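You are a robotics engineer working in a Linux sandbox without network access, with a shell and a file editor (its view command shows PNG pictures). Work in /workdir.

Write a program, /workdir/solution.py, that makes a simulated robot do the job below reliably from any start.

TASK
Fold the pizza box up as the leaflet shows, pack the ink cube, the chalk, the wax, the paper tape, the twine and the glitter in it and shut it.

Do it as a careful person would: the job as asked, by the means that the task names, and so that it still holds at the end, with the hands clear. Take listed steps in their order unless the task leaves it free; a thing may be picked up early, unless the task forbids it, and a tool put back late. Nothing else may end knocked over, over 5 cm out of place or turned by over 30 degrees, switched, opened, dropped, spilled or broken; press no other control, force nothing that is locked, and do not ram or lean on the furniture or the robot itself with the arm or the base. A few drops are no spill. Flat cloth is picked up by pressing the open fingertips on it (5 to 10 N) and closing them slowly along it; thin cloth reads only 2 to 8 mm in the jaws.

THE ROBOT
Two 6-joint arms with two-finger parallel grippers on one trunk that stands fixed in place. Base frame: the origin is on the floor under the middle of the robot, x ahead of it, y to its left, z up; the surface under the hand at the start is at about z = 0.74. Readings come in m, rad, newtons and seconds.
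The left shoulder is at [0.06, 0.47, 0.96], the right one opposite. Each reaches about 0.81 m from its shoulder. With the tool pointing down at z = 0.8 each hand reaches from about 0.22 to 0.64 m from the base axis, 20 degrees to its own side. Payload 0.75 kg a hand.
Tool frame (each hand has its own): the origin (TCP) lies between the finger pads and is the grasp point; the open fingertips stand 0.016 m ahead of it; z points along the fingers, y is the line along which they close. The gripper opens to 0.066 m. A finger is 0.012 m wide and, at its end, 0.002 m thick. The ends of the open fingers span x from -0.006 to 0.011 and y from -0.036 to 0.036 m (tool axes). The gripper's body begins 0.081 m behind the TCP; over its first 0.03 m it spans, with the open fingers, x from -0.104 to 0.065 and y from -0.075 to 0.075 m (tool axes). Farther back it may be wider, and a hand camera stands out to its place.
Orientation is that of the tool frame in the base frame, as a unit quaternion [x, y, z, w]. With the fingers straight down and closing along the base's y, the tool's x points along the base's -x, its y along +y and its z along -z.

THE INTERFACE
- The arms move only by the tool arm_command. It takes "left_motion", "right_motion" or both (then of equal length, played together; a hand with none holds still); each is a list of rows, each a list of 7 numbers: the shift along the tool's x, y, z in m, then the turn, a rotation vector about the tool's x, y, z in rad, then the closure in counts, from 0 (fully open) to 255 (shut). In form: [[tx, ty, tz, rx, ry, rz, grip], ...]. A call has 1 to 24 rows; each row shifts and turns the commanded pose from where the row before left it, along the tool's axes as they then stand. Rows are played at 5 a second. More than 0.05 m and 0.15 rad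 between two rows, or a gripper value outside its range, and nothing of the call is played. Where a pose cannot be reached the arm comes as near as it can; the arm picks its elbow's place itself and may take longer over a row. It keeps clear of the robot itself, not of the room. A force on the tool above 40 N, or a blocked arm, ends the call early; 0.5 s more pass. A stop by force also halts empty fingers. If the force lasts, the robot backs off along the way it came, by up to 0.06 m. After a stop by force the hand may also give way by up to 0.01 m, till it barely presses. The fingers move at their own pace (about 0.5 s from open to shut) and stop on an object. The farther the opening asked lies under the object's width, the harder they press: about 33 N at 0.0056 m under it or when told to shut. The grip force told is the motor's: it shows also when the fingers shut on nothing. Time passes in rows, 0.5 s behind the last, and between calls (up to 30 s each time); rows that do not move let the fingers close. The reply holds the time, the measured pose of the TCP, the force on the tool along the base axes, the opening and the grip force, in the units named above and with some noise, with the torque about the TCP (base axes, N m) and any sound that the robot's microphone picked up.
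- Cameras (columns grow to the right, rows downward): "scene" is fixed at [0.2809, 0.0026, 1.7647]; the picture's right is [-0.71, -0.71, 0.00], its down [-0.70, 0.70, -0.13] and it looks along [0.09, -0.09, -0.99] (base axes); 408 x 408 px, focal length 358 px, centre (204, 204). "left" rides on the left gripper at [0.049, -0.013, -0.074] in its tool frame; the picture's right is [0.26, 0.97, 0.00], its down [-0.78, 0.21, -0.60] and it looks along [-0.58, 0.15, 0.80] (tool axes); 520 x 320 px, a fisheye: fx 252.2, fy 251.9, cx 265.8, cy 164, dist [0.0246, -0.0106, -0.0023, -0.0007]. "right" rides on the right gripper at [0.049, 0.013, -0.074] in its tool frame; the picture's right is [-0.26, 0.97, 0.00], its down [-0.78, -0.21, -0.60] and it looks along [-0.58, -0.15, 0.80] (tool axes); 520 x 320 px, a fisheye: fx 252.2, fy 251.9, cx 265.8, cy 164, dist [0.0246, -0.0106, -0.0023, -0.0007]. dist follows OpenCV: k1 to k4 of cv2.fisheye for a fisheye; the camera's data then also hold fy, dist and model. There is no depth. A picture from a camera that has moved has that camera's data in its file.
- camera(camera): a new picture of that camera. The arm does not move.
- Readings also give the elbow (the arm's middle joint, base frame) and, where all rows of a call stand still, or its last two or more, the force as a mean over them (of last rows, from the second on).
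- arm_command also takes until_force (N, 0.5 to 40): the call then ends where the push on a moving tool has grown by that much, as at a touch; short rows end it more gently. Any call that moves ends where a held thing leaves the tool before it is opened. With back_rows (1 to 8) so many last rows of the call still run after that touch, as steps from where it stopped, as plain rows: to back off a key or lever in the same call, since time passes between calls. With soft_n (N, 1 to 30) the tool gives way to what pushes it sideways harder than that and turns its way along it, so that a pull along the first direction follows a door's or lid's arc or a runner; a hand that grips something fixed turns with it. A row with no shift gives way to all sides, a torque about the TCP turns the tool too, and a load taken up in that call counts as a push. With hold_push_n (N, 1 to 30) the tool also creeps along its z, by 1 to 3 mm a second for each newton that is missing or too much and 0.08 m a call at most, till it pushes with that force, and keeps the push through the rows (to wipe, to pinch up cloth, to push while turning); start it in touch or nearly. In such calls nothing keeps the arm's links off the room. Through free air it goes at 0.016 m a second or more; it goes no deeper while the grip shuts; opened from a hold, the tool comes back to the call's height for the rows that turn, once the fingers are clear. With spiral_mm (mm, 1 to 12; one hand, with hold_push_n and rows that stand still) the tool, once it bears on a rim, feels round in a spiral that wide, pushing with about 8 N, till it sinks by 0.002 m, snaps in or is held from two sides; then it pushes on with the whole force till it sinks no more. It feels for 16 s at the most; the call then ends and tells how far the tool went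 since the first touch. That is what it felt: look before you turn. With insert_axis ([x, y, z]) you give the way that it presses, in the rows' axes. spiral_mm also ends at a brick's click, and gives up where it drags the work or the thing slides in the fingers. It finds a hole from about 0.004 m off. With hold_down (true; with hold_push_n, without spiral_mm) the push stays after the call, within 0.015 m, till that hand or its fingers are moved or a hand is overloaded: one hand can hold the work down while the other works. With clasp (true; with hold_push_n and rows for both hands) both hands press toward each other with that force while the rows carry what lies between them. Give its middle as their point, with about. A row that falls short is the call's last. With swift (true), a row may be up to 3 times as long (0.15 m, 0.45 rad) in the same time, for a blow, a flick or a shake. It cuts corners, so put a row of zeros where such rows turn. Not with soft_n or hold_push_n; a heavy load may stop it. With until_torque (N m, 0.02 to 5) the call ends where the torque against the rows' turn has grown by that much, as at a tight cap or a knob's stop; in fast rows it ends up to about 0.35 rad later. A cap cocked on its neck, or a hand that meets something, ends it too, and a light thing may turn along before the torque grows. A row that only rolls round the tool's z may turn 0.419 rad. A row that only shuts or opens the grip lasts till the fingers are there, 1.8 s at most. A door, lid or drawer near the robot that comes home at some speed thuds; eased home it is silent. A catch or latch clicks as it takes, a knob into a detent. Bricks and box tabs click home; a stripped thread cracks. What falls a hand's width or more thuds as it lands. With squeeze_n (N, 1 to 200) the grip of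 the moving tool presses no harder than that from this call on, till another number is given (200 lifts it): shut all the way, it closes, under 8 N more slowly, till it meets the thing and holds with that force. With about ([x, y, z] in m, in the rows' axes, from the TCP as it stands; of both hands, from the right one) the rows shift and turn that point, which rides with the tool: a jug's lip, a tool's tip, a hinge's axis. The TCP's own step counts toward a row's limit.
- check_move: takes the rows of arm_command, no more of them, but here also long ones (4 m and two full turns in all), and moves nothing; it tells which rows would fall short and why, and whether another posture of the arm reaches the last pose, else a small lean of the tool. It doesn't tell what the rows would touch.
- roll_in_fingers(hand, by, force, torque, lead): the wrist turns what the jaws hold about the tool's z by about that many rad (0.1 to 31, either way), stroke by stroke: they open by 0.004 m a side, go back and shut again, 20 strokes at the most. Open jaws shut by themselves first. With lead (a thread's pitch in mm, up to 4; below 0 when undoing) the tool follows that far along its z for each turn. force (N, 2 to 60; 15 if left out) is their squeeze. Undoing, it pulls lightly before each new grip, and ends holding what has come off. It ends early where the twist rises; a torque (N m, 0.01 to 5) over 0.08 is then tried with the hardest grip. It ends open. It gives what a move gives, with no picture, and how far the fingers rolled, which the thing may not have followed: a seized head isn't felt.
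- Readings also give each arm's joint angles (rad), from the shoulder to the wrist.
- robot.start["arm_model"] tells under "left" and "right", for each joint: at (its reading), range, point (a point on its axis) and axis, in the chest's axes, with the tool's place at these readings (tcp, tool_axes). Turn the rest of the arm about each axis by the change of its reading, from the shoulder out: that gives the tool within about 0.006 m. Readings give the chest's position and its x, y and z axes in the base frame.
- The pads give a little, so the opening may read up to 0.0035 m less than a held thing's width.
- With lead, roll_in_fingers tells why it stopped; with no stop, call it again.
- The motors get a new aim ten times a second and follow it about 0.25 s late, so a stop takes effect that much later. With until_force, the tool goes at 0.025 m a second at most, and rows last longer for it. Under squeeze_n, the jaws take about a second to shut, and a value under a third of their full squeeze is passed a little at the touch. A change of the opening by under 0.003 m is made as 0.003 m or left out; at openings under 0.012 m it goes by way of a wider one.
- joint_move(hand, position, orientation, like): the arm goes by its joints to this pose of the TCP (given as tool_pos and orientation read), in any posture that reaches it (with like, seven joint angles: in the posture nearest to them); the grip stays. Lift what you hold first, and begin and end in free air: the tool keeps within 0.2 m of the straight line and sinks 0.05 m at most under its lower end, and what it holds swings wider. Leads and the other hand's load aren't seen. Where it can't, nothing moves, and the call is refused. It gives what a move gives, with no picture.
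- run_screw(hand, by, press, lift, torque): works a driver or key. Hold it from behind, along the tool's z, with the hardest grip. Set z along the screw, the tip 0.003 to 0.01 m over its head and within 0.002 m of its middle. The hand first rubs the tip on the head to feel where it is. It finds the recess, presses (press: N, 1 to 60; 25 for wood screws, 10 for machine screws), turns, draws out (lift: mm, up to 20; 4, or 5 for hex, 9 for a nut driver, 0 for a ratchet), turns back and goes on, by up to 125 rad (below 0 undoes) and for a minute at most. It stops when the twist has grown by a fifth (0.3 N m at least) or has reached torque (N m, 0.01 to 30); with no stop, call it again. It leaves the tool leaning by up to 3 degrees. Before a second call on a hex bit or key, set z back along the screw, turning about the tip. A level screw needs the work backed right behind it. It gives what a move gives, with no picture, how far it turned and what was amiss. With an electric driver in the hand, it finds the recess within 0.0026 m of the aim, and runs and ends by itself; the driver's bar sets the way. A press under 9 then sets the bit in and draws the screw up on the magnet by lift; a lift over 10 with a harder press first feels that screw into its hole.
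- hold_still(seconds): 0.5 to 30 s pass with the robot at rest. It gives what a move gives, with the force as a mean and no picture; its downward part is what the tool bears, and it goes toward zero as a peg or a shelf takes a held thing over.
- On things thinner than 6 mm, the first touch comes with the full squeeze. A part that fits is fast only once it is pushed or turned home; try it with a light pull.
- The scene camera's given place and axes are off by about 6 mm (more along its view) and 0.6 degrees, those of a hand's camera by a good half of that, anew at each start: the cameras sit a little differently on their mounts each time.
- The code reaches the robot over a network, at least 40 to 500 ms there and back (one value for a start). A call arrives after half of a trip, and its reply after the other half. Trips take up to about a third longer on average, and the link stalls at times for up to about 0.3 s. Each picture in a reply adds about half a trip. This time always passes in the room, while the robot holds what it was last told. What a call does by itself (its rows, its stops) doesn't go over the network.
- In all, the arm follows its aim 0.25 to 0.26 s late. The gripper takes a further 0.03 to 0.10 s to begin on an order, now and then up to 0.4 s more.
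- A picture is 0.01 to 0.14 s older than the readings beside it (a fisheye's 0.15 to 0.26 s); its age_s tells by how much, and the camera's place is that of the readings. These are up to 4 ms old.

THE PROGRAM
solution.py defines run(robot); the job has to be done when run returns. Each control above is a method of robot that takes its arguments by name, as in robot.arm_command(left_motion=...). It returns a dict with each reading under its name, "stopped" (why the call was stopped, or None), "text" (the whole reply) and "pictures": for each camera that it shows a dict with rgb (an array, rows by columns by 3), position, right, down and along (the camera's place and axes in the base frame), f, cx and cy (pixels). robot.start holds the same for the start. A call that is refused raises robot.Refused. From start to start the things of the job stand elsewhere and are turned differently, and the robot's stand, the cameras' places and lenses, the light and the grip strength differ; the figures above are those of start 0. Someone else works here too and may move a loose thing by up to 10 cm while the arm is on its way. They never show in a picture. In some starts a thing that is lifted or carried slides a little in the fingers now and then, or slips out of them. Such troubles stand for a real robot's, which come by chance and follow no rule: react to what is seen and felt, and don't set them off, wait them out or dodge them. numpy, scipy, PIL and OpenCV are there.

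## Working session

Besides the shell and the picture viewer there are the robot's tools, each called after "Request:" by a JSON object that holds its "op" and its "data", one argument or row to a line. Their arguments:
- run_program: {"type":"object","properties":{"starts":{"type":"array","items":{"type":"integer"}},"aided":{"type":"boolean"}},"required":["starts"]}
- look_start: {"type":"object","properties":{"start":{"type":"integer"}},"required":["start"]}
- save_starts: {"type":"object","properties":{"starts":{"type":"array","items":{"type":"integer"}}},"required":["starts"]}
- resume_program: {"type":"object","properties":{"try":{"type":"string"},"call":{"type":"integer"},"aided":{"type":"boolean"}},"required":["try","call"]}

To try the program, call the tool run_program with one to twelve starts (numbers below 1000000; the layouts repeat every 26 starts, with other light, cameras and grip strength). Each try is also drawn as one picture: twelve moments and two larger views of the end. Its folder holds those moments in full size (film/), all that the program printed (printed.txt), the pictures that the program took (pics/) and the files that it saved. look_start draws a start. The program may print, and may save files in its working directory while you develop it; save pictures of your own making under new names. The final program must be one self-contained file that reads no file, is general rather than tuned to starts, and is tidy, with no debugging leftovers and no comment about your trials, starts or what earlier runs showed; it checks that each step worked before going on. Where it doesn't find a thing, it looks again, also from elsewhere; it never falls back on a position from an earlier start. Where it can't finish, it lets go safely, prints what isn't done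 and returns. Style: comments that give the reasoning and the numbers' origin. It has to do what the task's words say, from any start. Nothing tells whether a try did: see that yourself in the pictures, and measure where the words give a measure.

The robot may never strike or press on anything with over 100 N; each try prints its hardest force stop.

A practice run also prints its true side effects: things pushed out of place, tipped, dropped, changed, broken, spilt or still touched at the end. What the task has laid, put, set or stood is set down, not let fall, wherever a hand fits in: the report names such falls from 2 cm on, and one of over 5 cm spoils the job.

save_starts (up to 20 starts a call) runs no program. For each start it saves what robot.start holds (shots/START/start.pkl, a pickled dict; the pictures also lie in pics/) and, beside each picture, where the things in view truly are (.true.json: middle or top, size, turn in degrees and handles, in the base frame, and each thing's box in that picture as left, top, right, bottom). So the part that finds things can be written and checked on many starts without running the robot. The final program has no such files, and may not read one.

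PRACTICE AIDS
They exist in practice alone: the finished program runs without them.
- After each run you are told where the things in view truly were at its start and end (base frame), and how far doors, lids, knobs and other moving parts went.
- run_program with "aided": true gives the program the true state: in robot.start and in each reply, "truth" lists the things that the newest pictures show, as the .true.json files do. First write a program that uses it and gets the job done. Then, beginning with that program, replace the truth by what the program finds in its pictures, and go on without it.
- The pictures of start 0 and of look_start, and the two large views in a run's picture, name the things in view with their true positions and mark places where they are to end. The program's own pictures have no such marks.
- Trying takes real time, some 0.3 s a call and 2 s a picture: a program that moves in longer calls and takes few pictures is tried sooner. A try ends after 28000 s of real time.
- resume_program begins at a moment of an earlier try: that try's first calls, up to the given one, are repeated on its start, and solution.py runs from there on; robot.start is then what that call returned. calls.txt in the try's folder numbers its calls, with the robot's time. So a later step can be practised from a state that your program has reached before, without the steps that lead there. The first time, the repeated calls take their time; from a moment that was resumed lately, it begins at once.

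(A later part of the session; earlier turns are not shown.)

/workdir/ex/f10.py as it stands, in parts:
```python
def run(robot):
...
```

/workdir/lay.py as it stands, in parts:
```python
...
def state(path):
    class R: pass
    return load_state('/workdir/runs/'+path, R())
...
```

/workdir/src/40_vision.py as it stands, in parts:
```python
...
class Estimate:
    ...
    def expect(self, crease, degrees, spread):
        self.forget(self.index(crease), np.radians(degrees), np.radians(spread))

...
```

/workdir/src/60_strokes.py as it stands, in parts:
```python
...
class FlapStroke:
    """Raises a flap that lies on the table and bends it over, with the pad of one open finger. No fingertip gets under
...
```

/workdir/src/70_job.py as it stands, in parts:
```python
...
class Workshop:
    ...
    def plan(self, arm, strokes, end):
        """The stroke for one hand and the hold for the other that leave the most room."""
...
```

Request:
{"op": "resume_program", "data": {
  "try": "047_start0",
  "call": 171,
  "aided": true
}}

```text
start 0: the program ran to its end; ended at 513 s after 36 calls; force stops 0; side effects: kit box roll is still touched; picture: runs/057_start0/film.png
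truly, at the start (base frame, m): pizza box middle [0.36, -0.014, 0.741], turned -94.0 degrees; ink cube middle [0.562, 0.249, 0.757], turned 103.0 degrees; pizza box inside top [0.361, -0.014, 0.743], turned -94.0 degrees; chalk middle [0.491, 0.226, 0.757], turned 108.0 degrees; wax middle [0.42, 0.203, 0.757], turned 113.0 degrees; paper tape middle [0.436, -0.245, 0.757], turned 116.0 degrees; twine middle [0.372, -0.283, 0.757], turned 121.0 degrees; glitter middle [0.307, -0.321, 0.757], turned 126.0 degrees; pizza box right side middle [0.353, -0.12, 0.741], turned to 0.0 degrees (shut 90.0, open 0.0); pizza box right back ear middle [0.441, -0.125, 0.741], turned to 0.0 degrees (shut 90.0, open 0.0); second narrow board middle [0.372, -0.283, 0.744], turned 121.0 degrees; pizza box right front ear middle [0.263, -0.114, 0.741], turned to 0.0 degrees (shut 90.0, open 0.0); pizza box right lid wing middle [0.528, -0.121, 0.741], turned to 0.0 degrees (shut 90.0, open 0.0); pizza box back wall middle [0.448, -0.02, 0.741], turned to -0.0 degrees (shut 90.0, open 0.0); pizza box left side middle [0.366, 0.092, 0.741], turned to 0.0 degrees (shut 90.0, open 0.0); pizza box left front ear middle [0.277, 0.097, 0.741], turned to 0.0 degrees (shut 90.0, open 0.0)
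truly, at the end (base frame, m): pizza box middle [0.385, -0.026, 0.767], turned -93.0 degrees; ink cube middle [0.562, 0.249, 0.757], turned 103.0 degrees; pizza box inside top [0.387, -0.026, 0.769], turned -93.0 degrees; chalk middle [0.491, 0.226, 0.757], turned 108.0 degrees; wax middle [0.42, 0.203, 0.757], turned 113.0 degrees; paper tape middle [0.436, -0.245, 0.757], turned 116.0 degrees; twine middle [0.372, -0.283, 0.757], turned 121.0 degrees; glitter middle [0.307, -0.321, 0.757], turned 126.0 degrees; pizza box left front ear middle [0.324, 0.042, 0.785], turned to 89.5 degrees (shut 90.0, open 0.0); pizza box wall top middle [0.322, -0.018, 0.81], turned to 88.7 degrees (shut 90.0, open 0.0); pizza box inner wall middle [0.324, -0.02, 0.791], turned to 90.2 degrees (shut 90.0, open 0.0); pizza box front wall middle [0.317, -0.02, 0.791], turned to 89.2 degrees (shut 90.0, open 0.0); pizza box right side middle [0.381, -0.11, 0.795], turned to 89.2 degrees (shut 90.0, open 0.0); pizza box left side middle [0.391, 0.062, 0.778], turned to 89.2 degrees (shut 90.0, open 0.0); pizza box left back ear middle [0.457, 0.036, 0.776], turned to 85.8 degrees (shut 90.0, open 0.0); pizza box right back ear middle [0.45, -0.092, 0.789], turned to 85.6 degrees (shut 90.0, open 0.0)
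truly, parts that move: pizza box right side turns from 90 (shut) to 0 (open) degrees: 0 at the start, 0 to 89.2 on the way, 89.2 at the end; pizza box right back ear turns from 90 (shut) to 0 (open) degrees: 0 at the start, 0 to 85.7 on the way, 85.6 at the end; pizza box right front ear turns from 90 (shut) to 0 (open) degrees: 0 at the start, 0 to 102.6 on the way, 89.5 at the end; pizza box right lid wing turns from 90 (shut) to 0 (open) degrees: 0 at the start, 0 to 0 on the way, -0 at the end; pizza box back wall turns from 90 (shut) to 0 (open) degrees: -0 at the start, -0 to 0.2 on the way, 0.1 at the end; pizza box left side turns from 90 (shut) to 0 (open) degrees: 0 at the start, 0 to 89.2 on the way, 89.2 at the end; pizza box left front ear turns from 90 (shut) to 0 (open) degrees: 0 at the start, 0 to 104.4 on the way, 89.5 at the end; pizza box inner wall turns from 90 (shut) to 0 (open) degrees: 3.4 at the start, 3.4 to 121.8 on the way, 90.2 at the end
op=55 inner=23 side+=81 fe+=104 side-=80 fe-=103 be-=86 [390. -21.  -4.   0.]
[187] roll [88 51 47 26] off [0.1 1.  0.2] [-2.8  4.2 15.1] 44.6 | T: front=92 top=52 inner=40 side+=81 fe+=103 side-=81 fe-=102 be-=86 [390. -21.  -4.   0.]
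[188] roll [89 48 65 26] off [-3.7  1.4 -4.1] [-3.7  8.1  9.7] 42.2 | T: front=91 top=45 inner=78 side+=82 fe+=95 side-=82 fe-=95 be-=86 [390. -21.  -4.   0.]
[189] roll [89 50 76 26] off [-2.3  0.9 -0.5] [-3.7  7.9  9.1] 37.2 | T: front=90 top=47 inner=82 side+=83 fe+=93 side-=83 fe-=93 be-=86 [390. -21.  -4.   0.]
[190] roll [89 52 88 26] off [0.3 0.2 2.8] [-3.1  8.   6.9] 30.4 | T: front=88 top=50 inner=85 side+=83 fe+=90 side-=83 fe-=90 be-=86 [390. -21.  -4.   0.]
[191] shut [ 5.1 -0.9  6.4] 20.8 | T: front=88 top=50 inner=99 side+=84 fe+=89 side-=84 fe-=89 be-=86 [390. -21.  -4.   0.]
0.21750000000000003 [-65.  -40.   47.1] [[ 1.  -0.   0.1]
 [-0.1 -0.6  0.8]
 [ 0.  -0.8 -0.6]]
[195] loose 11.0 | T: front=90 top=51 inner=121 side+=87 fe+=90 be+=86 side-=87 fe-=90 be-=86 [391. -22.  -4.   0.]
[197] press 4 [-64.5 -38.2  46.4] [-0.5 -1.8  9.8] 10.8 | T: front=90 top=52 inner=121 side+=87 fe+=90 be+=86 side-=87 fe-=90 be-=86 [391. -22.  -4.   0.]
[198] press 8 [-64.2 -38.3  45.5] [-0.5 -0.2 13.5] 9.8 | T: front=91 top=54 inner=122 side+=87 fe+=90 be+=86 side-=87 fe-=90 be-=86 [391. -22.  -4.   0.]
[199] press 12 [-64.  -38.4  45.1] [ 1.4  5.3 18.4] 8.6 | T: front=91 top=57 inner=121 side+=87 fe+=90 be+=86 side-=87 fe-=90 be-=86 [391. -22.  -4.   0.]
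[200] press 16 [-64.  -38.7  44.3] [-2.5  1.2 27.2] 8.4 | T: front=90 top=62 inner=118 side+=87 fe+=90 be+=86 side-=87 fe-=90 be-=86 [391. -22.  -4.   1.]
[201] press 20 [-64.8 -39.2  42.8] [ 0.7  7.6 29.6] 9.0 | T: front=90 top=80 inner=101 side+=88 fe+=90 be+=86 side-=88 fe-=90 be-=86 [391. -23.  -4.   2.]
   !! call 202 heard: click, click
   !! call 202 heard : click, click
[202] press 24 [-64.8 -39.3  42. ] [ 1.9 10.4 34.2] 9.0 | T: front=90 top=85 inner=95 side+=89 fe+=90 be+=86 side-=89 fe-=90 be-=86 [390. -23.  -4.   2.]
t: 506.1
left_tool_pos: [0.3252, 0.0184, 0.7751]
left_orientation: [0.729, 0.672, -0.089, 0.097]
lef
[203] squeezed 8.6 | T: front=90 top=90 inner=91 side+=89 fe+=90 be+=86 side-=89 fe-=90 be-=86 [390. -24.  -4.   1.]
[204] open | T: front=90 top=92 inner=89 side+=89 fe+=90 be+=86 side-=89 fe-=90 be-=86 [390. -24.  -4.   1.]
[207] rest | T: front=89 top=89 inner=90 side+=89 fe+=90 be+=86 side-=89 fe-=90 [385. -26.  -3.   7.]
checkpoint rolled call 207
```

```bash
cd /workdir && ls runs/057_start0 runs/057_start0/film runs/057_start0/pics | head -40; tail -8 runs/057_start0/calls.txt
```

```text
runs/057_start0:
calls.txt
film
film.png
pics
printed.txt
rolled.pkl
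rolled.png
solution.py

runs/057_start0/film:
00_433s.png
01_433s.png
02_461s.png
03_461s.png
04_461s.png
05_486s.png
06_486s.png
07_512s.png
08_512s.png
09_512s.png
10_513s.png
11_513s.png

runs/057_start0/pics:
212_left.json
212_left.png
218_right.json
218_right.png
223_left.json
223_left.png
251_left.json
251_left.png
200 503.5 s arm_command
201 504.8 s arm_command
202 506.1 s arm_command
203 507.7 s arm_command
204 509.4 s arm_command
205 512.0 s arm_command
206 513.0 s arm_command
207 513.2 s camera
```

View /workdir/runs/057_start0/film.png

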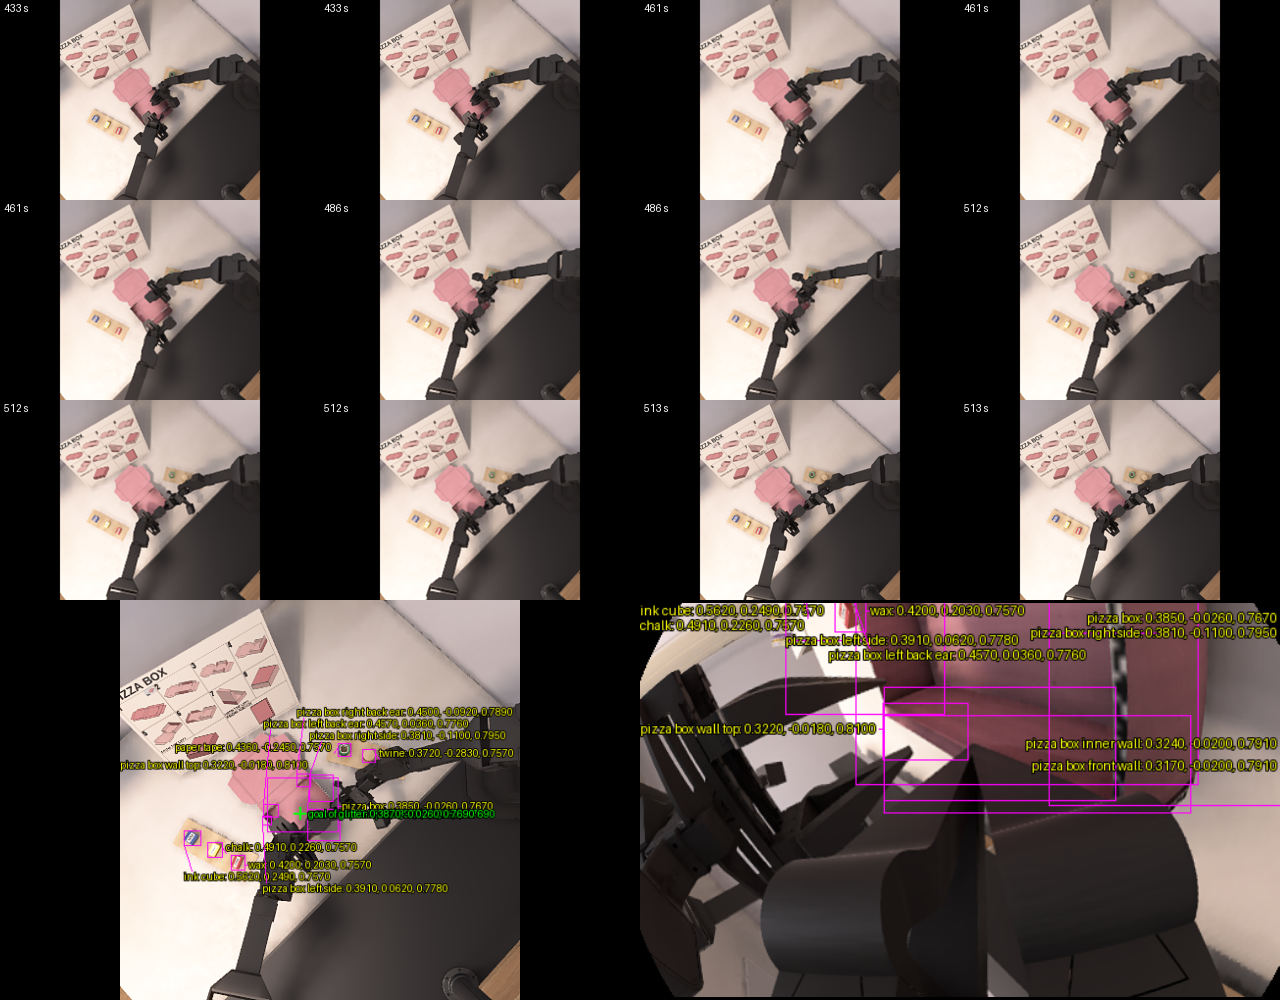

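```bash
cd /workdir && cat > t1.py <<'E'
from lay import *
import cProfile,pstats
W=state('047_start0/front.pkl'); E=W.estimate
for k,v in {'front':89,'top':89,'inner':90,'side+':89,'side-':89,'front ear+':90,'front ear-':90}.items(): E.expect(k,v,1)
W.holding={}
def wing(m): return [(abs(sw)/150+abs(st-184)/300,FlapStroke('wing'+m,31,24,st,sw,fl)) for st,sw,fl in product((184,164,204),(0,-15,15,-30,30),(1,-1))]
def flap(): return [(abs(sw)/150+abs(st)/300,FlapStroke('flap',31,24,st,sw,fl)) for st,sw,fl in product((0,-25,25,-50,50),(0,-15,15,-30,30),(1,-1))]
def go():
  for x,y,yaw in ((0.29,-0.02,-4),(0.29,0.0,12),(0.29,-0.02,-20)):
    E.mean[E.POSE]=[x,y,0.7415,0,0,np.radians(yaw)]
    for arm,st,end in ((W.hands.left,wing('+'),165),(W.hands.right,wing('-'),165),(W.hands.left,flap(),177),(W.hands.right,flap(),177)):
        t=time.time()
        try:
            p=W.plan(arm,st,end); print(x,y,yaw,arm.name,p[1].name,'%.2f'%p[0],p[1].station,p[1].sideways,p[1].flip,np.array(p[2][1]),'%.1fs'%(time.time()-t))
        except Failed as e: print(x,y,yaw,arm.name,e,'%.1fs'%(time.time()-t))
cProfile.run('go()','/tmp/prof'); pstats.Stats('/tmp/prof').sort_stats('tottime').print_stats(10)
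E
python3 t1.py | cut -c1-150
```

```text
0.29 -0.02 -4 left wing+ 0.62 164 -15 -1 [164.  -32.5] 5.9s
0.29 -0.02 -4 right wing- 0.52 184 0 1 [184.   32.5] 5.9s
0.29 -0.02 -4 left no room to fold the flap 13.8 3.2s
0.29 -0.02 -4 right flap 0.92 -50 30 1 [137 -50] 1.4s
0.29 0.0 12 left wing+ 0.64 184 0 1 [184.  -32.5] 7.2s
0.29 0.0 12 right wing- 0.64 184 30 -1 [184.   32.5] 8.0s
0.29 0.0 12 left flap 0.67 25 -30 1 [122  25] 4.1s
0.29 0.0 12 right no room to fold the flap 14.6 1.7s
0.29 -0.02 -20 left wing+ 0.80 164 -30 1 [164.  -32.5] 2.6s
0.29 -0.02 -20 right wing- 0.74 164 0 1 [164.   32.5] 7.0s
0.29 -0.02 -20 left no room to fold the flap 19.1 1.8s
0.29 -0.02 -20 right flap 0.61 0 30 -1 [122   0] 5.2s
Fri Dec 25 15:31:41 2026    /tmp/prof

         26806312 function calls (26648504 primitive calls) in 53.948 seconds

   Ordered by: internal time
   List reduced from 203 to 10 due to restriction <10>

   ncalls  tottime  percall  cumtime  percall filename:lineno(function)
   223896   11.094    0.000   21.774    0.000 <string>:265(hand_gap)
  1061871    9.604    0.000    9.604    0.000 {method 'reduce' of 'numpy.ufunc' objects}
   723160    5.205    0.000    7.549    0.000 <string>:31(turns)
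    28899    2.822    0.000   41.776    0.001 <string>:278(crowding)
    28693    2.541    0.000    7.119    0.000 <string>:356(panel_frames)
    28954    1.777    0.000    6.297    0.000 <string>:134(solve)
    37197    1.651    0.000    5.464    0.000 <string>:112(links)
  1826112    1.595    0.000    1.595    0.000 {built-in method numpy.array}
   458968    1.071    0.000    4.759    0.000 <string>:25(turn)
```

```bash
cd /workdir && ls && wc -l src/*.py ex/*.py && cat mk.sh last.sh && cat src/10_geom.py src/20_arm.py
```

```text
__pycache__
an1.py
an2.py
an3.py
an4.py
an5.py
an6.py
an7.py
boxm.py
cam0.py
ex
fits.pkl
kin.py
last.sh
lay.py
lib0.py
mk.sh
mont.py
old
pics
runs
shots
solution.py
src
start0
t1.py
t_ik.py
t_lay.py
t_plan.py
v
   73 src/10_geom.py
  150 src/20_arm.py
   87 src/25_hull.py
  148 src/30_box.py
  279 src/40_vision.py
   77 src/50_hands.py
  173 src/60_strokes.py
  130 src/70_job.py
  179 src/80_fold.py
  132 src/dbg.py
   18 ex/c0.py
   35 ex/e1.py
   28 ex/e2.py
   33 ex/e3.py
   24 ex/e4.py
   17 ex/f1.py
   33 ex/f10.py
   10 ex/f2.py
   16 ex/f3.py
   12 ex/f4.py
   11 ex/f5.py
   22 ex/f6.py
   13 ex/f7.py
    8 ex/f8.py
   11 ex/f9.py
   22 ex/s1.py
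 1741 total
#!/bin/bash
# usage: mk.sh experiment.py  -> solution.py
cd /workdir; cat src/[0-9]*.py src/dbg.py "$@" > solution.py; python3 -m py_compile solution.py
#!/bin/bash
d=$(ls -d /workdir/runs/* | tail -1); grep -v "^plan" $d/printed.txt | cut -c1-200 | head -${1:-40}
from collections import namedtuple
from contextlib import suppress
from functools import lru_cache
from itertools import product

import cv2
import numpy as np
from scipy.spatial.transform import Rotation

MM = 0.001
UP = np.array([0.0, 0.0, 1.0])
TABLE_Z = 0.74                       # from the robot's description


class Failed(Exception):
    """A step could not be done."""


class Slipped(Failed):
    """What the fingers held has left them."""


# ---------------------------------------------------------------- geometry

def turn(v):
    """Rotation matrix of a rotation vector."""
    angle = np.sqrt(v[0] * v[0] + v[1] * v[1] + v[2] * v[2])
    return turns(np.asarray(v) / angle, angle) if angle > 1e-12 else np.eye(3)


def turns(axis, angles):
    """Rotation matrices about one unit axis."""
    k = np.array([[0, -axis[2], axis[1]], [axis[2], 0, -axis[0]], [-axis[1], axis[0], 0]])
    angles = np.asarray(angles)[..., None, None]
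    return np.eye(3) + np.sin(angles) * k + (1 - np.cos(angles)) * (k @ k)


def turn_of(R):
    return Rotation.from_matrix(R).as_rotvec()


def about(axis, degrees):
    return turns(axis, np.radians(degrees))


def unit(v):
    return np.asarray(v, float) / np.linalg.norm(v)


def wrap(angle, period=360.0):
    return (angle + period / 2) % period - period / 2


def bearing(v):
    """Compass direction of a vector: degrees from the base's x toward its y."""
    return np.degrees(np.arctan2(v[1], v[0]))


def toward(degrees):
    return np.array([np.cos(np.radians(degrees)), np.sin(np.radians(degrees)), 0.0])


def attitude(heading, lean, back):
    """Tool axes for fingers that lean `lean` degrees from straight down, tips toward the compass direction
    `heading`. Stood upright again, the tool's back (-x, the side away from the camera) would face `back`."""
    return about(toward(heading - 90), lean) @ about(UP, back) @ np.diag([-1.0, 1.0, -1.0])


def block(low, high, step):
    """Points on the faces of an axis-aligned block."""
    ticks = [np.linspace(a, b, int(np.ceil((b - a) / step)) + 1) for a, b in zip(low, high)]
    points = np.stack(np.meshgrid(*ticks), -1).reshape(-1, 3)
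    return points[((points == low) | (points == high)).any(1)]


# ---------------------------------------------------------------- arms

TIP = np.array([3.5, 0.0, 16.0]) * MM    # middle of the fingertips' edge in the tool frame
OPEN = 0.066
JOINTS = [0, 1, 3, 4, 5, 6]              # the third of the seven readings is a joint that does not exist
# The servo stops short of its aim by its friction and hangs below it by the arm's weight. Both were fitted to steps
# in free air: rad, and rad for each N m of weight, with three masses (kg) at the elbow, the wrist and the gripper.
MASSES = np.array([0.6, 0.8, 1.0])
FRICTION = np.array([2.4, 2.5, 4.0, 3.4, 4.0, 3.3]) * 1e-3
FRICTION_BY_WEIGHT = np.array([0.0, 1.2, 0.8, 0.0, 0.0, 0.0]) * 1e-3
SAG_BY_WEIGHT = np.array([0.0, 2.1, 1.65, 0.0, 0.0, 0.0]) * 1e-3
STIFFNESS = np.array([80.0, 160.0, 120.0, 35.0, 40.0, 20.0])   # N m/rad, from pushes on the table

# Where the middle of the fingertips is to be, the tool's axes, the opening, and the force (N) to push with there.
Aim = namedtuple("Aim", "p R width push", defaults=[None])


class Chain:
    """Kinematics of one arm, from the model that the robot gives: a turret, two links and a ball wrist."""

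    def __init__(self, model, chest, chest_axes):
        frame = np.array(chest_axes).T
        self.low, self.high = np.array(model["range"])[JOINTS].T
        self.points = np.array(model["point"])[JOINTS] @ frame.T + chest
        self.axes = np.array([frame @ unit(a) for a in np.array(model["axis"])[JOINTS]])
        self.tcp = frame @ model["tcp"] + chest
        self.tool = frame @ Rotation.from_matrix(np.array(model["tool_axes"]).T).as_matrix()
        self.tcp, self.tool, self.points, self.axes = self.links(-np.array(model["at"])[JOINTS], np.zeros(3))
        self.shoulder, elbow, wrist = self.points[[1, 2, 4]]
        self.wrist_in_tool = self.tool.T @ (wrist - self.tcp) - TIP
        self.down = -np.sign(self.axes[0, 2]) * self.axes[0]
        self.ahead = np.cross(self.down, self.axes[1])
        # The two links as complex numbers in the arm's plane: real part outward, imaginary part downward.
        plane = self.ahead + 1j * self.down
        self.upper, self.fore = (elbow - self.shoulder) @ plane, (wrist - elbow) @ plane

    def links(self, q, point=TIP):
        """For joint angles (..., 6): a point of the tool, the tool's axes, and each joint's point and axis."""
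        R, t, points, axes = np.broadcast_to(np.eye(3), q.shape[:-1] + (3, 3)), 0.0, [], []
        for i in range(6):
            points.append(R @ self.points[i] + t)
            axes.append(R @ self.axes[i])
            R = R @ turns(self.axes[i], q[..., i])
            t = points[i] - R @ self.points[i]
        tool = R @ self.tool
        return R @ self.tcp + t + tool @ point, tool, np.stack(points, -2), np.stack(axes, -2)

    def jacobian(self, q, point=TIP):
        p, _, points, axes = self.links(q, point)
        return np.cross(axes, p - points).T

    def weight(self, q):
        """The torque of the arm's own weight on each joint."""
        p, R, points, axes = self.links(q)
        masses = np.array([points[2], points[4], p - 0.14 * R[:, 2]])
        carried = np.arange(6) < np.array([[2], [4], [6]])
        return -9.8 * MASSES @ (np.cross(axes, masses[:, None] - points)[..., 2] * carried)

    def solve(self, p, R):
        """Joint angles, elbow up and wrist bent down, for poses of the fingertips; and the room (m; 1 rad counts as
        0.1 m) that is left to the arm's reach, its joint limits and the straight wrist."""
        wrist = p + R @ self.wrist_in_tool - self.shoulder
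        ahead, aside = wrist @ self.ahead, wrist @ np.cross(self.axes[0], self.ahead)
        target = np.hypot(ahead, aside) + 1j * (wrist @ self.down)
        a, b = abs(self.upper), abs(self.fore)
        bend = np.arccos(np.clip((abs(target) ** 2 - a * a - b * b) / (2 * a * b), -1, 1))
        q1, q3 = np.arctan2(aside, ahead), bend - np.angle(self.fore / self.upper)
        q2 = np.angle(target / (self.upper + self.fore * np.exp(1j * q3)))
        arm = turns(self.axes[0], q1) @ turns(self.axes[1], q2 + q3)
        basis = np.array([np.cross(self.axes[4], self.axes[3]), self.axes[4], self.axes[3]])
        M = basis @ np.swapaxes(arm, -1, -2) @ R @ self.tool.T @ basis.T
        q = np.stack([q1, q2, q3, np.arctan2(M[..., 1, 2], M[..., 0, 2]), np.arccos(np.clip(M[..., 2, 2], -1, 1)),
                      np.arctan2(M[..., 2, 1], -M[..., 2, 0]) * np.sign(self.axes[5] @ self.axes[3])], -1)
        limits = np.minimum(np.minimum(q - self.low, self.high - q).min(-1) - 0.12, q[..., 4] - 0.2)
        return q, np.minimum(a + b - 0.008 - abs(target), 0.1 * limits)


class Arm:
    """One arm. Poses are those of the fingertips, as they truly lie."""

    def __init__(self, name, start):
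        self.name = name
        self.side = 1 if name == "left" else -1
        self.chain = Chain(start["arm_model"][name], start["chest position"], start["chest axes"])
        self.offset = np.zeros(6)              # true joint angles minus their readings
        self.width = OPEN
        self.read(start)
        self.restart(self.q)

    def restart(self, q):
        self.wanted = q.copy()                 # the readings that the last aim asks for
        self.way = np.zeros(6)                 # which way each joint last moved
        self.command = self.drive(None)        # joint angles of the pose that the robot was last told
        self.in_step = False                   # whether those are known exactly

    def drive(self, push):
        """The command that holds the wanted angles against weight and friction and pushes with a force."""
        weight = self.chain.weight(self.wanted)
        command = self.wanted - SAG_BY_WEIGHT * weight + self.way * (FRICTION + FRICTION_BY_WEIGHT * np.abs(weight))
        return command if push is None else command + self.chain.jacobian(self.wanted).T @ push / STIFFNESS

    def read(self, reply):
        q = np.array(reply[self.name + "_joint angles"])[JOINTS]
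        # The joint readings are rounded to 1 mrad; the position reading is finer.
        at, J = self.chain.links(q, np.zeros(3))[0], self.chain.jacobian(q, np.zeros(3))
        self.q = q + J.T @ np.linalg.solve(J @ J.T + 0.02 * np.eye(3), reply[self.name + "_tool_pos"] - at)
        self.opening = reply[self.name + "_opening"]
        self.force = np.array(reply[self.name + "_wrist_force"])

    @property
    def now(self):
        return Aim(*self.chain.links(self.q + self.offset)[:2], self.opening)

    @property
    def goal(self):
        return Aim(*self.chain.links(self.wanted + self.offset)[:2], self.width)

    def solve(self, aims):
        """Joint angles for a list of aims and the least room that they leave."""
        q, room = self.chain.solve(np.array([a.p for a in aims]), np.array([a.R for a in aims]))
        flips = len(q) > 1 and np.abs(np.diff(q, axis=0)).max() > 3.0       # a joint would pass its stop
        return q, -1.0 if flips else room.min()

    def commands(self, aims):
        """Joint commands and openings that make the soft joints follow the aims and push as they ask."""
        if aims[0].p is None:                  # stay, and only change the push
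            return [(self.drive(aim.push), aim.width) for aim in aims]
        postures, room = self.solve(aims)
        if room < -0.007:
            raise Failed(f"the {self.name} hand cannot reach {np.round(aims[-1].p, 3)}")
        there, out = self.wanted, []
        for q, aim in zip(postures, aims):
            self.wanted, self.width = q - self.offset, aim.width
            moves = np.abs(self.wanted - there) > 0.001
            self.way = np.where(moves, np.sign(self.wanted - there), self.way)
            there = np.where(moves, self.wanted, there)
            out.append((self.drive(aim.push), aim.width))
        return out

    def step(self, command):
        """The shift and turn, in the tool's axes, from the last command to this one."""
        p, R, _, _ = self.chain.links(np.array([self.command, command]), np.zeros(3))
        return R[0].T @ (p[1] - p[0]), turn_of(R[0].T @ R[1])

    def row(self, command, width):
        shift, rotation = self.step(command)
        self.command = command
        return [*map(float, shift), *map(float, rotation), int(round(255 * np.clip(1 - width / OPEN, 0, 1)))]
```

```bash
cd /workdir && cat src/25_hull.py src/30_box.py
```

```text
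# ---------------------------------------------------------------- room

# The gripper's outline (mm; h is the height behind the fingertips), felt out with check_move at the base plate.
FINGER_H = np.array([0.0, 16, 36, 56, 66, 90]) * MM
FINGER_THICK = np.array([2.0, 8.5, 16.5, 24, 25.5, 28.5]) * MM
FINGER_FRONT = np.array([5.2, 8.5, 11.5, 17.5, 24.5, 28.5]) * MM
FINGER_BACK = np.array([5.2, 10.5, 18, 25.5, 29, 30]) * MM
# Rail, motor and wrist, hand camera, and the block on the tool's back: lowest and highest corner (x, y, h).
BODY = np.array([[(-32, -75, 92), (32, 75, 130)], [(-36, -36, 100), (36, 36, 250)],
                 [(25, -28, 88), (62, 28, 135)], [(-119, -26, 110), (-30, 26, 175)]]) * MM
BODY_POINTS = np.vstack([block(low, high, 0.035) for low, high in BODY])
FOREARM = 0.04
# The base plate overhangs the table; the robot refuses to come nearer to it than this.
PLATE_X, PLATE_Z = 0.176, 0.837
PLATE_EDGE = np.array([(PLATE_X, y, PLATE_Z) for y in np.arange(-0.5, 0.5, 0.008)])
FLIP = np.array([1, 1, -1])


@lru_cache(maxsize=200)
def finger_points(width, height=FINGER_H[-1], count=10):
    """Points on the fingers' edges up to this height behind their tips (tool axes, from the middle of the tips)."""
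    h = np.linspace(0, height, count)
    xs = (np.interp(h, FINGER_H, FINGER_FRONT), -np.interp(h, FINGER_H, FINGER_BACK))
    ys = (width / 2 + 0 * h, width / 2 + np.interp(h, FINGER_H, FINGER_THICK))
    return np.vstack([np.c_[x, side * y, -h] for x, y, side in product(xs, ys, (1, -1))])


def hand_points(aim):
    return aim.p + np.vstack([finger_points(aim.width), BODY_POINTS * FLIP]) @ aim.R.T


def arm_points(arm, aims):
    """Points on the hand and the forearm at these aims."""
    joints = arm.chain.links(arm.solve(aims)[0])[2]
    ring = np.vstack([np.eye(3), -np.eye(3)]) * FOREARM
    forearm = [j[4] + (j[2] - j[4]) * s + ring for j in joints for s in np.linspace(0, 0.6, 6)]
    return np.vstack([hand_points(aim) for aim in aims] + forearm)


def hand_gap(aim, points):
    """About how far the nearest of the points stays from the hand; below 0 inside it."""
    local = (points - aim.p) @ aim.R * FLIP
    local = local[(np.abs(local - [-0.03, 0, 0.125]) < [0.13, 0.115, 0.165]).all(1)]
    if not len(local):
        return 0.04
    x, y, h = local[:, 0], np.abs(local[:, 1]) - aim.width / 2, local[:, 2]
    finger = np.max([x - np.interp(h, FINGER_H, FINGER_FRONT), -x - np.interp(h, FINGER_H, FINGER_BACK),
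                     -y, y - np.interp(h, FINGER_H, FINGER_THICK), -h, h - FINGER_H[-1]], 0)
    body = np.maximum(BODY[:, 0, None] - local, local - BODY[:, 1, None]).max(-1)
    return min(finger.min(), body.min(), 0.04)


def crowding(arm, aims, obstacles, far):
    """How tight it gets for an arm along the aims: 0 with all the room it wants, over 3 where it would touch or not
    reach. Obstacles are pairs of points and the room wanted to them; the leaflet leans back from x = far."""
    postures, room = arm.solve(aims)
    if room < 0:
        return 10 - 100 * room
    own = np.array([hand_points(aim) for aim in aims])
    x, z = own[..., 0], own[..., 2]
    # The robot keeps clear of itself by its readings, which put the hand a centimetre or so from where it is.
    read = [Aim(p, R, aim.width) for p, R, aim in zip(*arm.chain.links(postures - arm.offset)[:2], aims)]
    plate = min(min(hand_gap(aim, PLATE_EDGE), np.max(hand_points(aim)[:, ::2] - [PLATE_X, PLATE_Z], 1).min())
                for aim in read)
    shares = [room / 0.015, plate / 0.008,
              (far + 0.25 * (z - TABLE_Z) - x).min() / 0.01, (z[:, -len(BODY_POINTS):].min() - TABLE_Z) / 0.02]
    joints = arm.chain.links(postures)[2]
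    for points, wanted in obstacles:
        gap = min(hand_gap(aim, points) for aim in aims)
        high = points[points[:, 2] > TABLE_Z + 0.06]
        for elbow, wrist in joints[:, [2, 4]] if len(high) else []:
            along = np.clip((high - wrist) @ (elbow - wrist) / np.sum((elbow - wrist) ** 2), 0, 1)
            gap = min(gap, np.linalg.norm(high - wrist - np.outer(along, elbow - wrist), axis=1).min() - FOREARM)
        shares.append(gap / wanted)
    return np.sum(np.maximum(0, 1 - np.array(shares)) ** 2) + 2 * (min(shares) < 0)


def cheapest(options, cost, count=1):
    """The best few (total, option) of pairs (price, option), where cost(option) >= 0 adds to the price."""
    best = []
    for price, option in sorted(options, key=lambda pair: pair[0]):
        if len(best) == count and price >= best[-1][0]:
            break
        best = sorted(best + [(price + cost(option), option)], key=lambda pair: pair[0])[:count]
    return best


# ---------------------------------------------------------------- the box

# The blank in its own frame (mm): origin in the middle of the floor panel, x toward the lid, y to the left.
# Measured from pictures of the flat blank. "+" is the left part of a pair, "-" the right one.
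CARD = 3 * MM
HALF_X, HALF_Y, WALL = 69.0, 86.5, 39.0


def _both(half):
    return half + _mirror(half)


def _mirror(outline):
    return [(x, -y) for x, y in outline[::-1]]


def _panels():
    """Name: (parent, a point of the crease, its axis, outline)."""
    panels = {"floor": (None, None, None, _both([(-69, 86.5), (69, 86.5)])),
              "front": ("floor", (-69, 0), (0, 1), _both([(-108, 86), (-69, 86)])),
              "top": ("front", (-108, 0), (0, 1), _both([(-115, 84), (-108, 84)])),
              "inner": ("top", (-115, 0), (0, 1),
                        _both([(-152, 31), (-155, 33), (-155, 63), (-152, 65), (-152, 81), (-115, 84)])),
              "back": ("floor", (69, 0), (0, -1), _both([(69, 86), (108, 86)])),
              "lid": ("back", (108, 0), (0, -1), _both([(108, 82.5), (237, 82.5)])),
              "flap": ("lid", (237, 0), (0, -1), _both([(237, 76), (268, 66)]))}
    for sign, mark, shape in ((1, "+", list), (-1, "-", _mirror)):
        panels["side" + mark] = ("floor", (0, sign * 86.5), (sign, 0),
                                 shape([(-65.5, 86.5), (65.5, 86.5), (65.5, 125.5), (-65.5, 125.5)]))
        panels["front ear" + mark] = ("side" + mark, (-65.5, 0), (0, 1),
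                                      shape([(-65.5, 90), (-65.5, 124), (-94, 124), (-116, 114), (-116, 90)]))
        panels["back ear" + mark] = ("side" + mark, (65.5, 0), (0, -1),
                                     shape([(65.5, 90), (112.5, 90), (112.5, 114), (93, 124), (65.5, 124)]))
        panels["wing" + mark] = ("lid", (0, sign * 82.5), (sign, 0),
                                 shape([(115, 82.5), (230, 82.5), (218, 113.5), (150, 113.5), (131, 102), (120, 92)]))
    return panels


PANELS = _panels()
NAMES = list(PANELS)
CREASES = NAMES[1:]


def panel_frames(angles):
    """Where each panel lies in the box frame (z = 0 in the middle of the floor's card) at these crease angles."""
    frames = {"floor": (np.eye(3), np.zeros(3))}
    for name in CREASES:
        parent, point, axis, _ = PANELS[name]
        r = turn(np.radians(angles[name]) * np.array([*axis, 0.0]))
        c = np.array([*point, 0.0]) * MM
        R, t = frames[parent]
        frames[name] = (R @ r, t + R @ (c - r @ c))
    return frames


def _along_outline(name, step, phase):
    """Points on a panel's outline and the outline's direction there."""
    corners = np.array([(*c, 0.0) for c in PANELS[name][3]])
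    points, ways = [], []
    for a, b in zip(corners, np.roll(corners, -1, 0)):
        count = max(1, int(np.linalg.norm(b - a) / step))
        for s in (np.arange(count) + phase) / count:
            points.append((a + (b - a) * s) * MM)
            ways.append(unit(b - a))
    return np.array(points), np.array(ways)


def _over_face(name):
    """Points all over a panel."""
    corners = np.float32(PANELS[name][3])
    grid = product(*(np.arange(a, b, 10) for a, b in zip(corners.min(0), corners.max(0))))
    inside = [(x * MM, y * MM, 0) for x, y in grid if cv2.pointPolygonTest(corners, (x, y), True) > 4]
    return np.vstack([_along_outline(name, 5, 0.0)[0], np.reshape(inside, (-1, 3))])


def carried_by(name):
    """A panel and all that hang on it."""
    return [name] + [part for child in CREASES if PANELS[child][0] == name for part in carried_by(child)]


FACES = {name: _over_face(name) for name in NAMES}
RINGS = {name: _along_outline(name, 10, 0.0)[0] for name in NAMES}
_rims = [_along_outline(name, 4, 0.5) for name in NAMES]
RIM_POINTS = np.vstack([points for points, _ in _rims])
RIM_WAYS = np.vstack([ways for _, ways in _rims])
RIM_PANEL = np.concatenate([np.full(len(points), i) for i, (points, _) in enumerate(_rims)])


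class Box:
    """The box as it is believed to lie: pose of its floor and crease angles in degrees."""

    def __init__(self, origin, axes, angles):
        self.origin, self.axes, self.angles = origin, axes, angles
        frames = panel_frames(angles)
        self.turns = np.array([axes @ frames[name][0] for name in NAMES])
        self.shifts = np.array([axes @ frames[name][1] + origin for name in NAMES])

    def place(self, points, panels):
        """Points of the flat blank, each on its panel, in the base frame."""
        return np.einsum("nij,nj->ni", self.turns[panels], points) + self.shifts[panels]

    def on(self, name, points):
        i = NAMES.index(name)
        return np.asarray(points) @ self.turns[i].T + self.shifts[i]

    def bent(self, changes):
        return Box(self.origin, self.axes, {**self.angles, **changes})

    def standing(self, names=NAMES):
        """Points on these panels that stand off the table."""
        points = np.vstack([self.on(name, FACES[name]) for name in names])
        return points[points[:, 2] > TABLE_Z + 2 * CARD]

    def at(self, x, y, z):
        """A point given in mm in the box frame, z counted from the table."""
        return self.origin + self.axes @ np.array([x * MM, y * MM, z * MM - CARD / 2])

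    def local(self, p):
        return ((np.asarray(p) - self.origin) @ self.axes + [0, 0, CARD / 2]) / MM

    @property
    def yaw(self):
        return np.degrees(np.arctan2(self.axes[1, 0], self.axes[0, 0]))


class Crease:
    """A crease's own axes: along it, out over its flap as that lay flat, and up from the panel it hangs on."""

    def __init__(self, box, name):
        parent, point, axis, _ = PANELS[name]
        frame = box.turns[NAMES.index(parent)]
        self.origin = box.on(parent, np.array([*point, 0]) * MM)
        self.axis, self.along, self.up = frame @ [*axis, 0], frame @ np.abs([*axis, 0]), frame[:, 2]
        self.out = np.cross(self.up, self.axis)

    def way(self, degrees):
        return np.cos(np.radians(degrees)) * self.out + np.sin(np.radians(degrees)) * self.up

    def face(self, station, radius, degrees):
        """A point on the flap's outer face (mm along the crease and away from it) at this angle."""
        return self.origin + (station * self.along + radius * self.way(degrees)) * MM + self.way(degrees - 90) * CARD / 2

    def angle(self, point):
        """The flap's angle when its outer face passes through the point."""
        u, v = (point - self.origin) @ self.out, (point - self.origin) @ self.up
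        return wrap(np.degrees(np.arctan2(v, u) + np.arcsin(min(1, CARD / 2 / np.hypot(u, v)))) - 90) + 90
```

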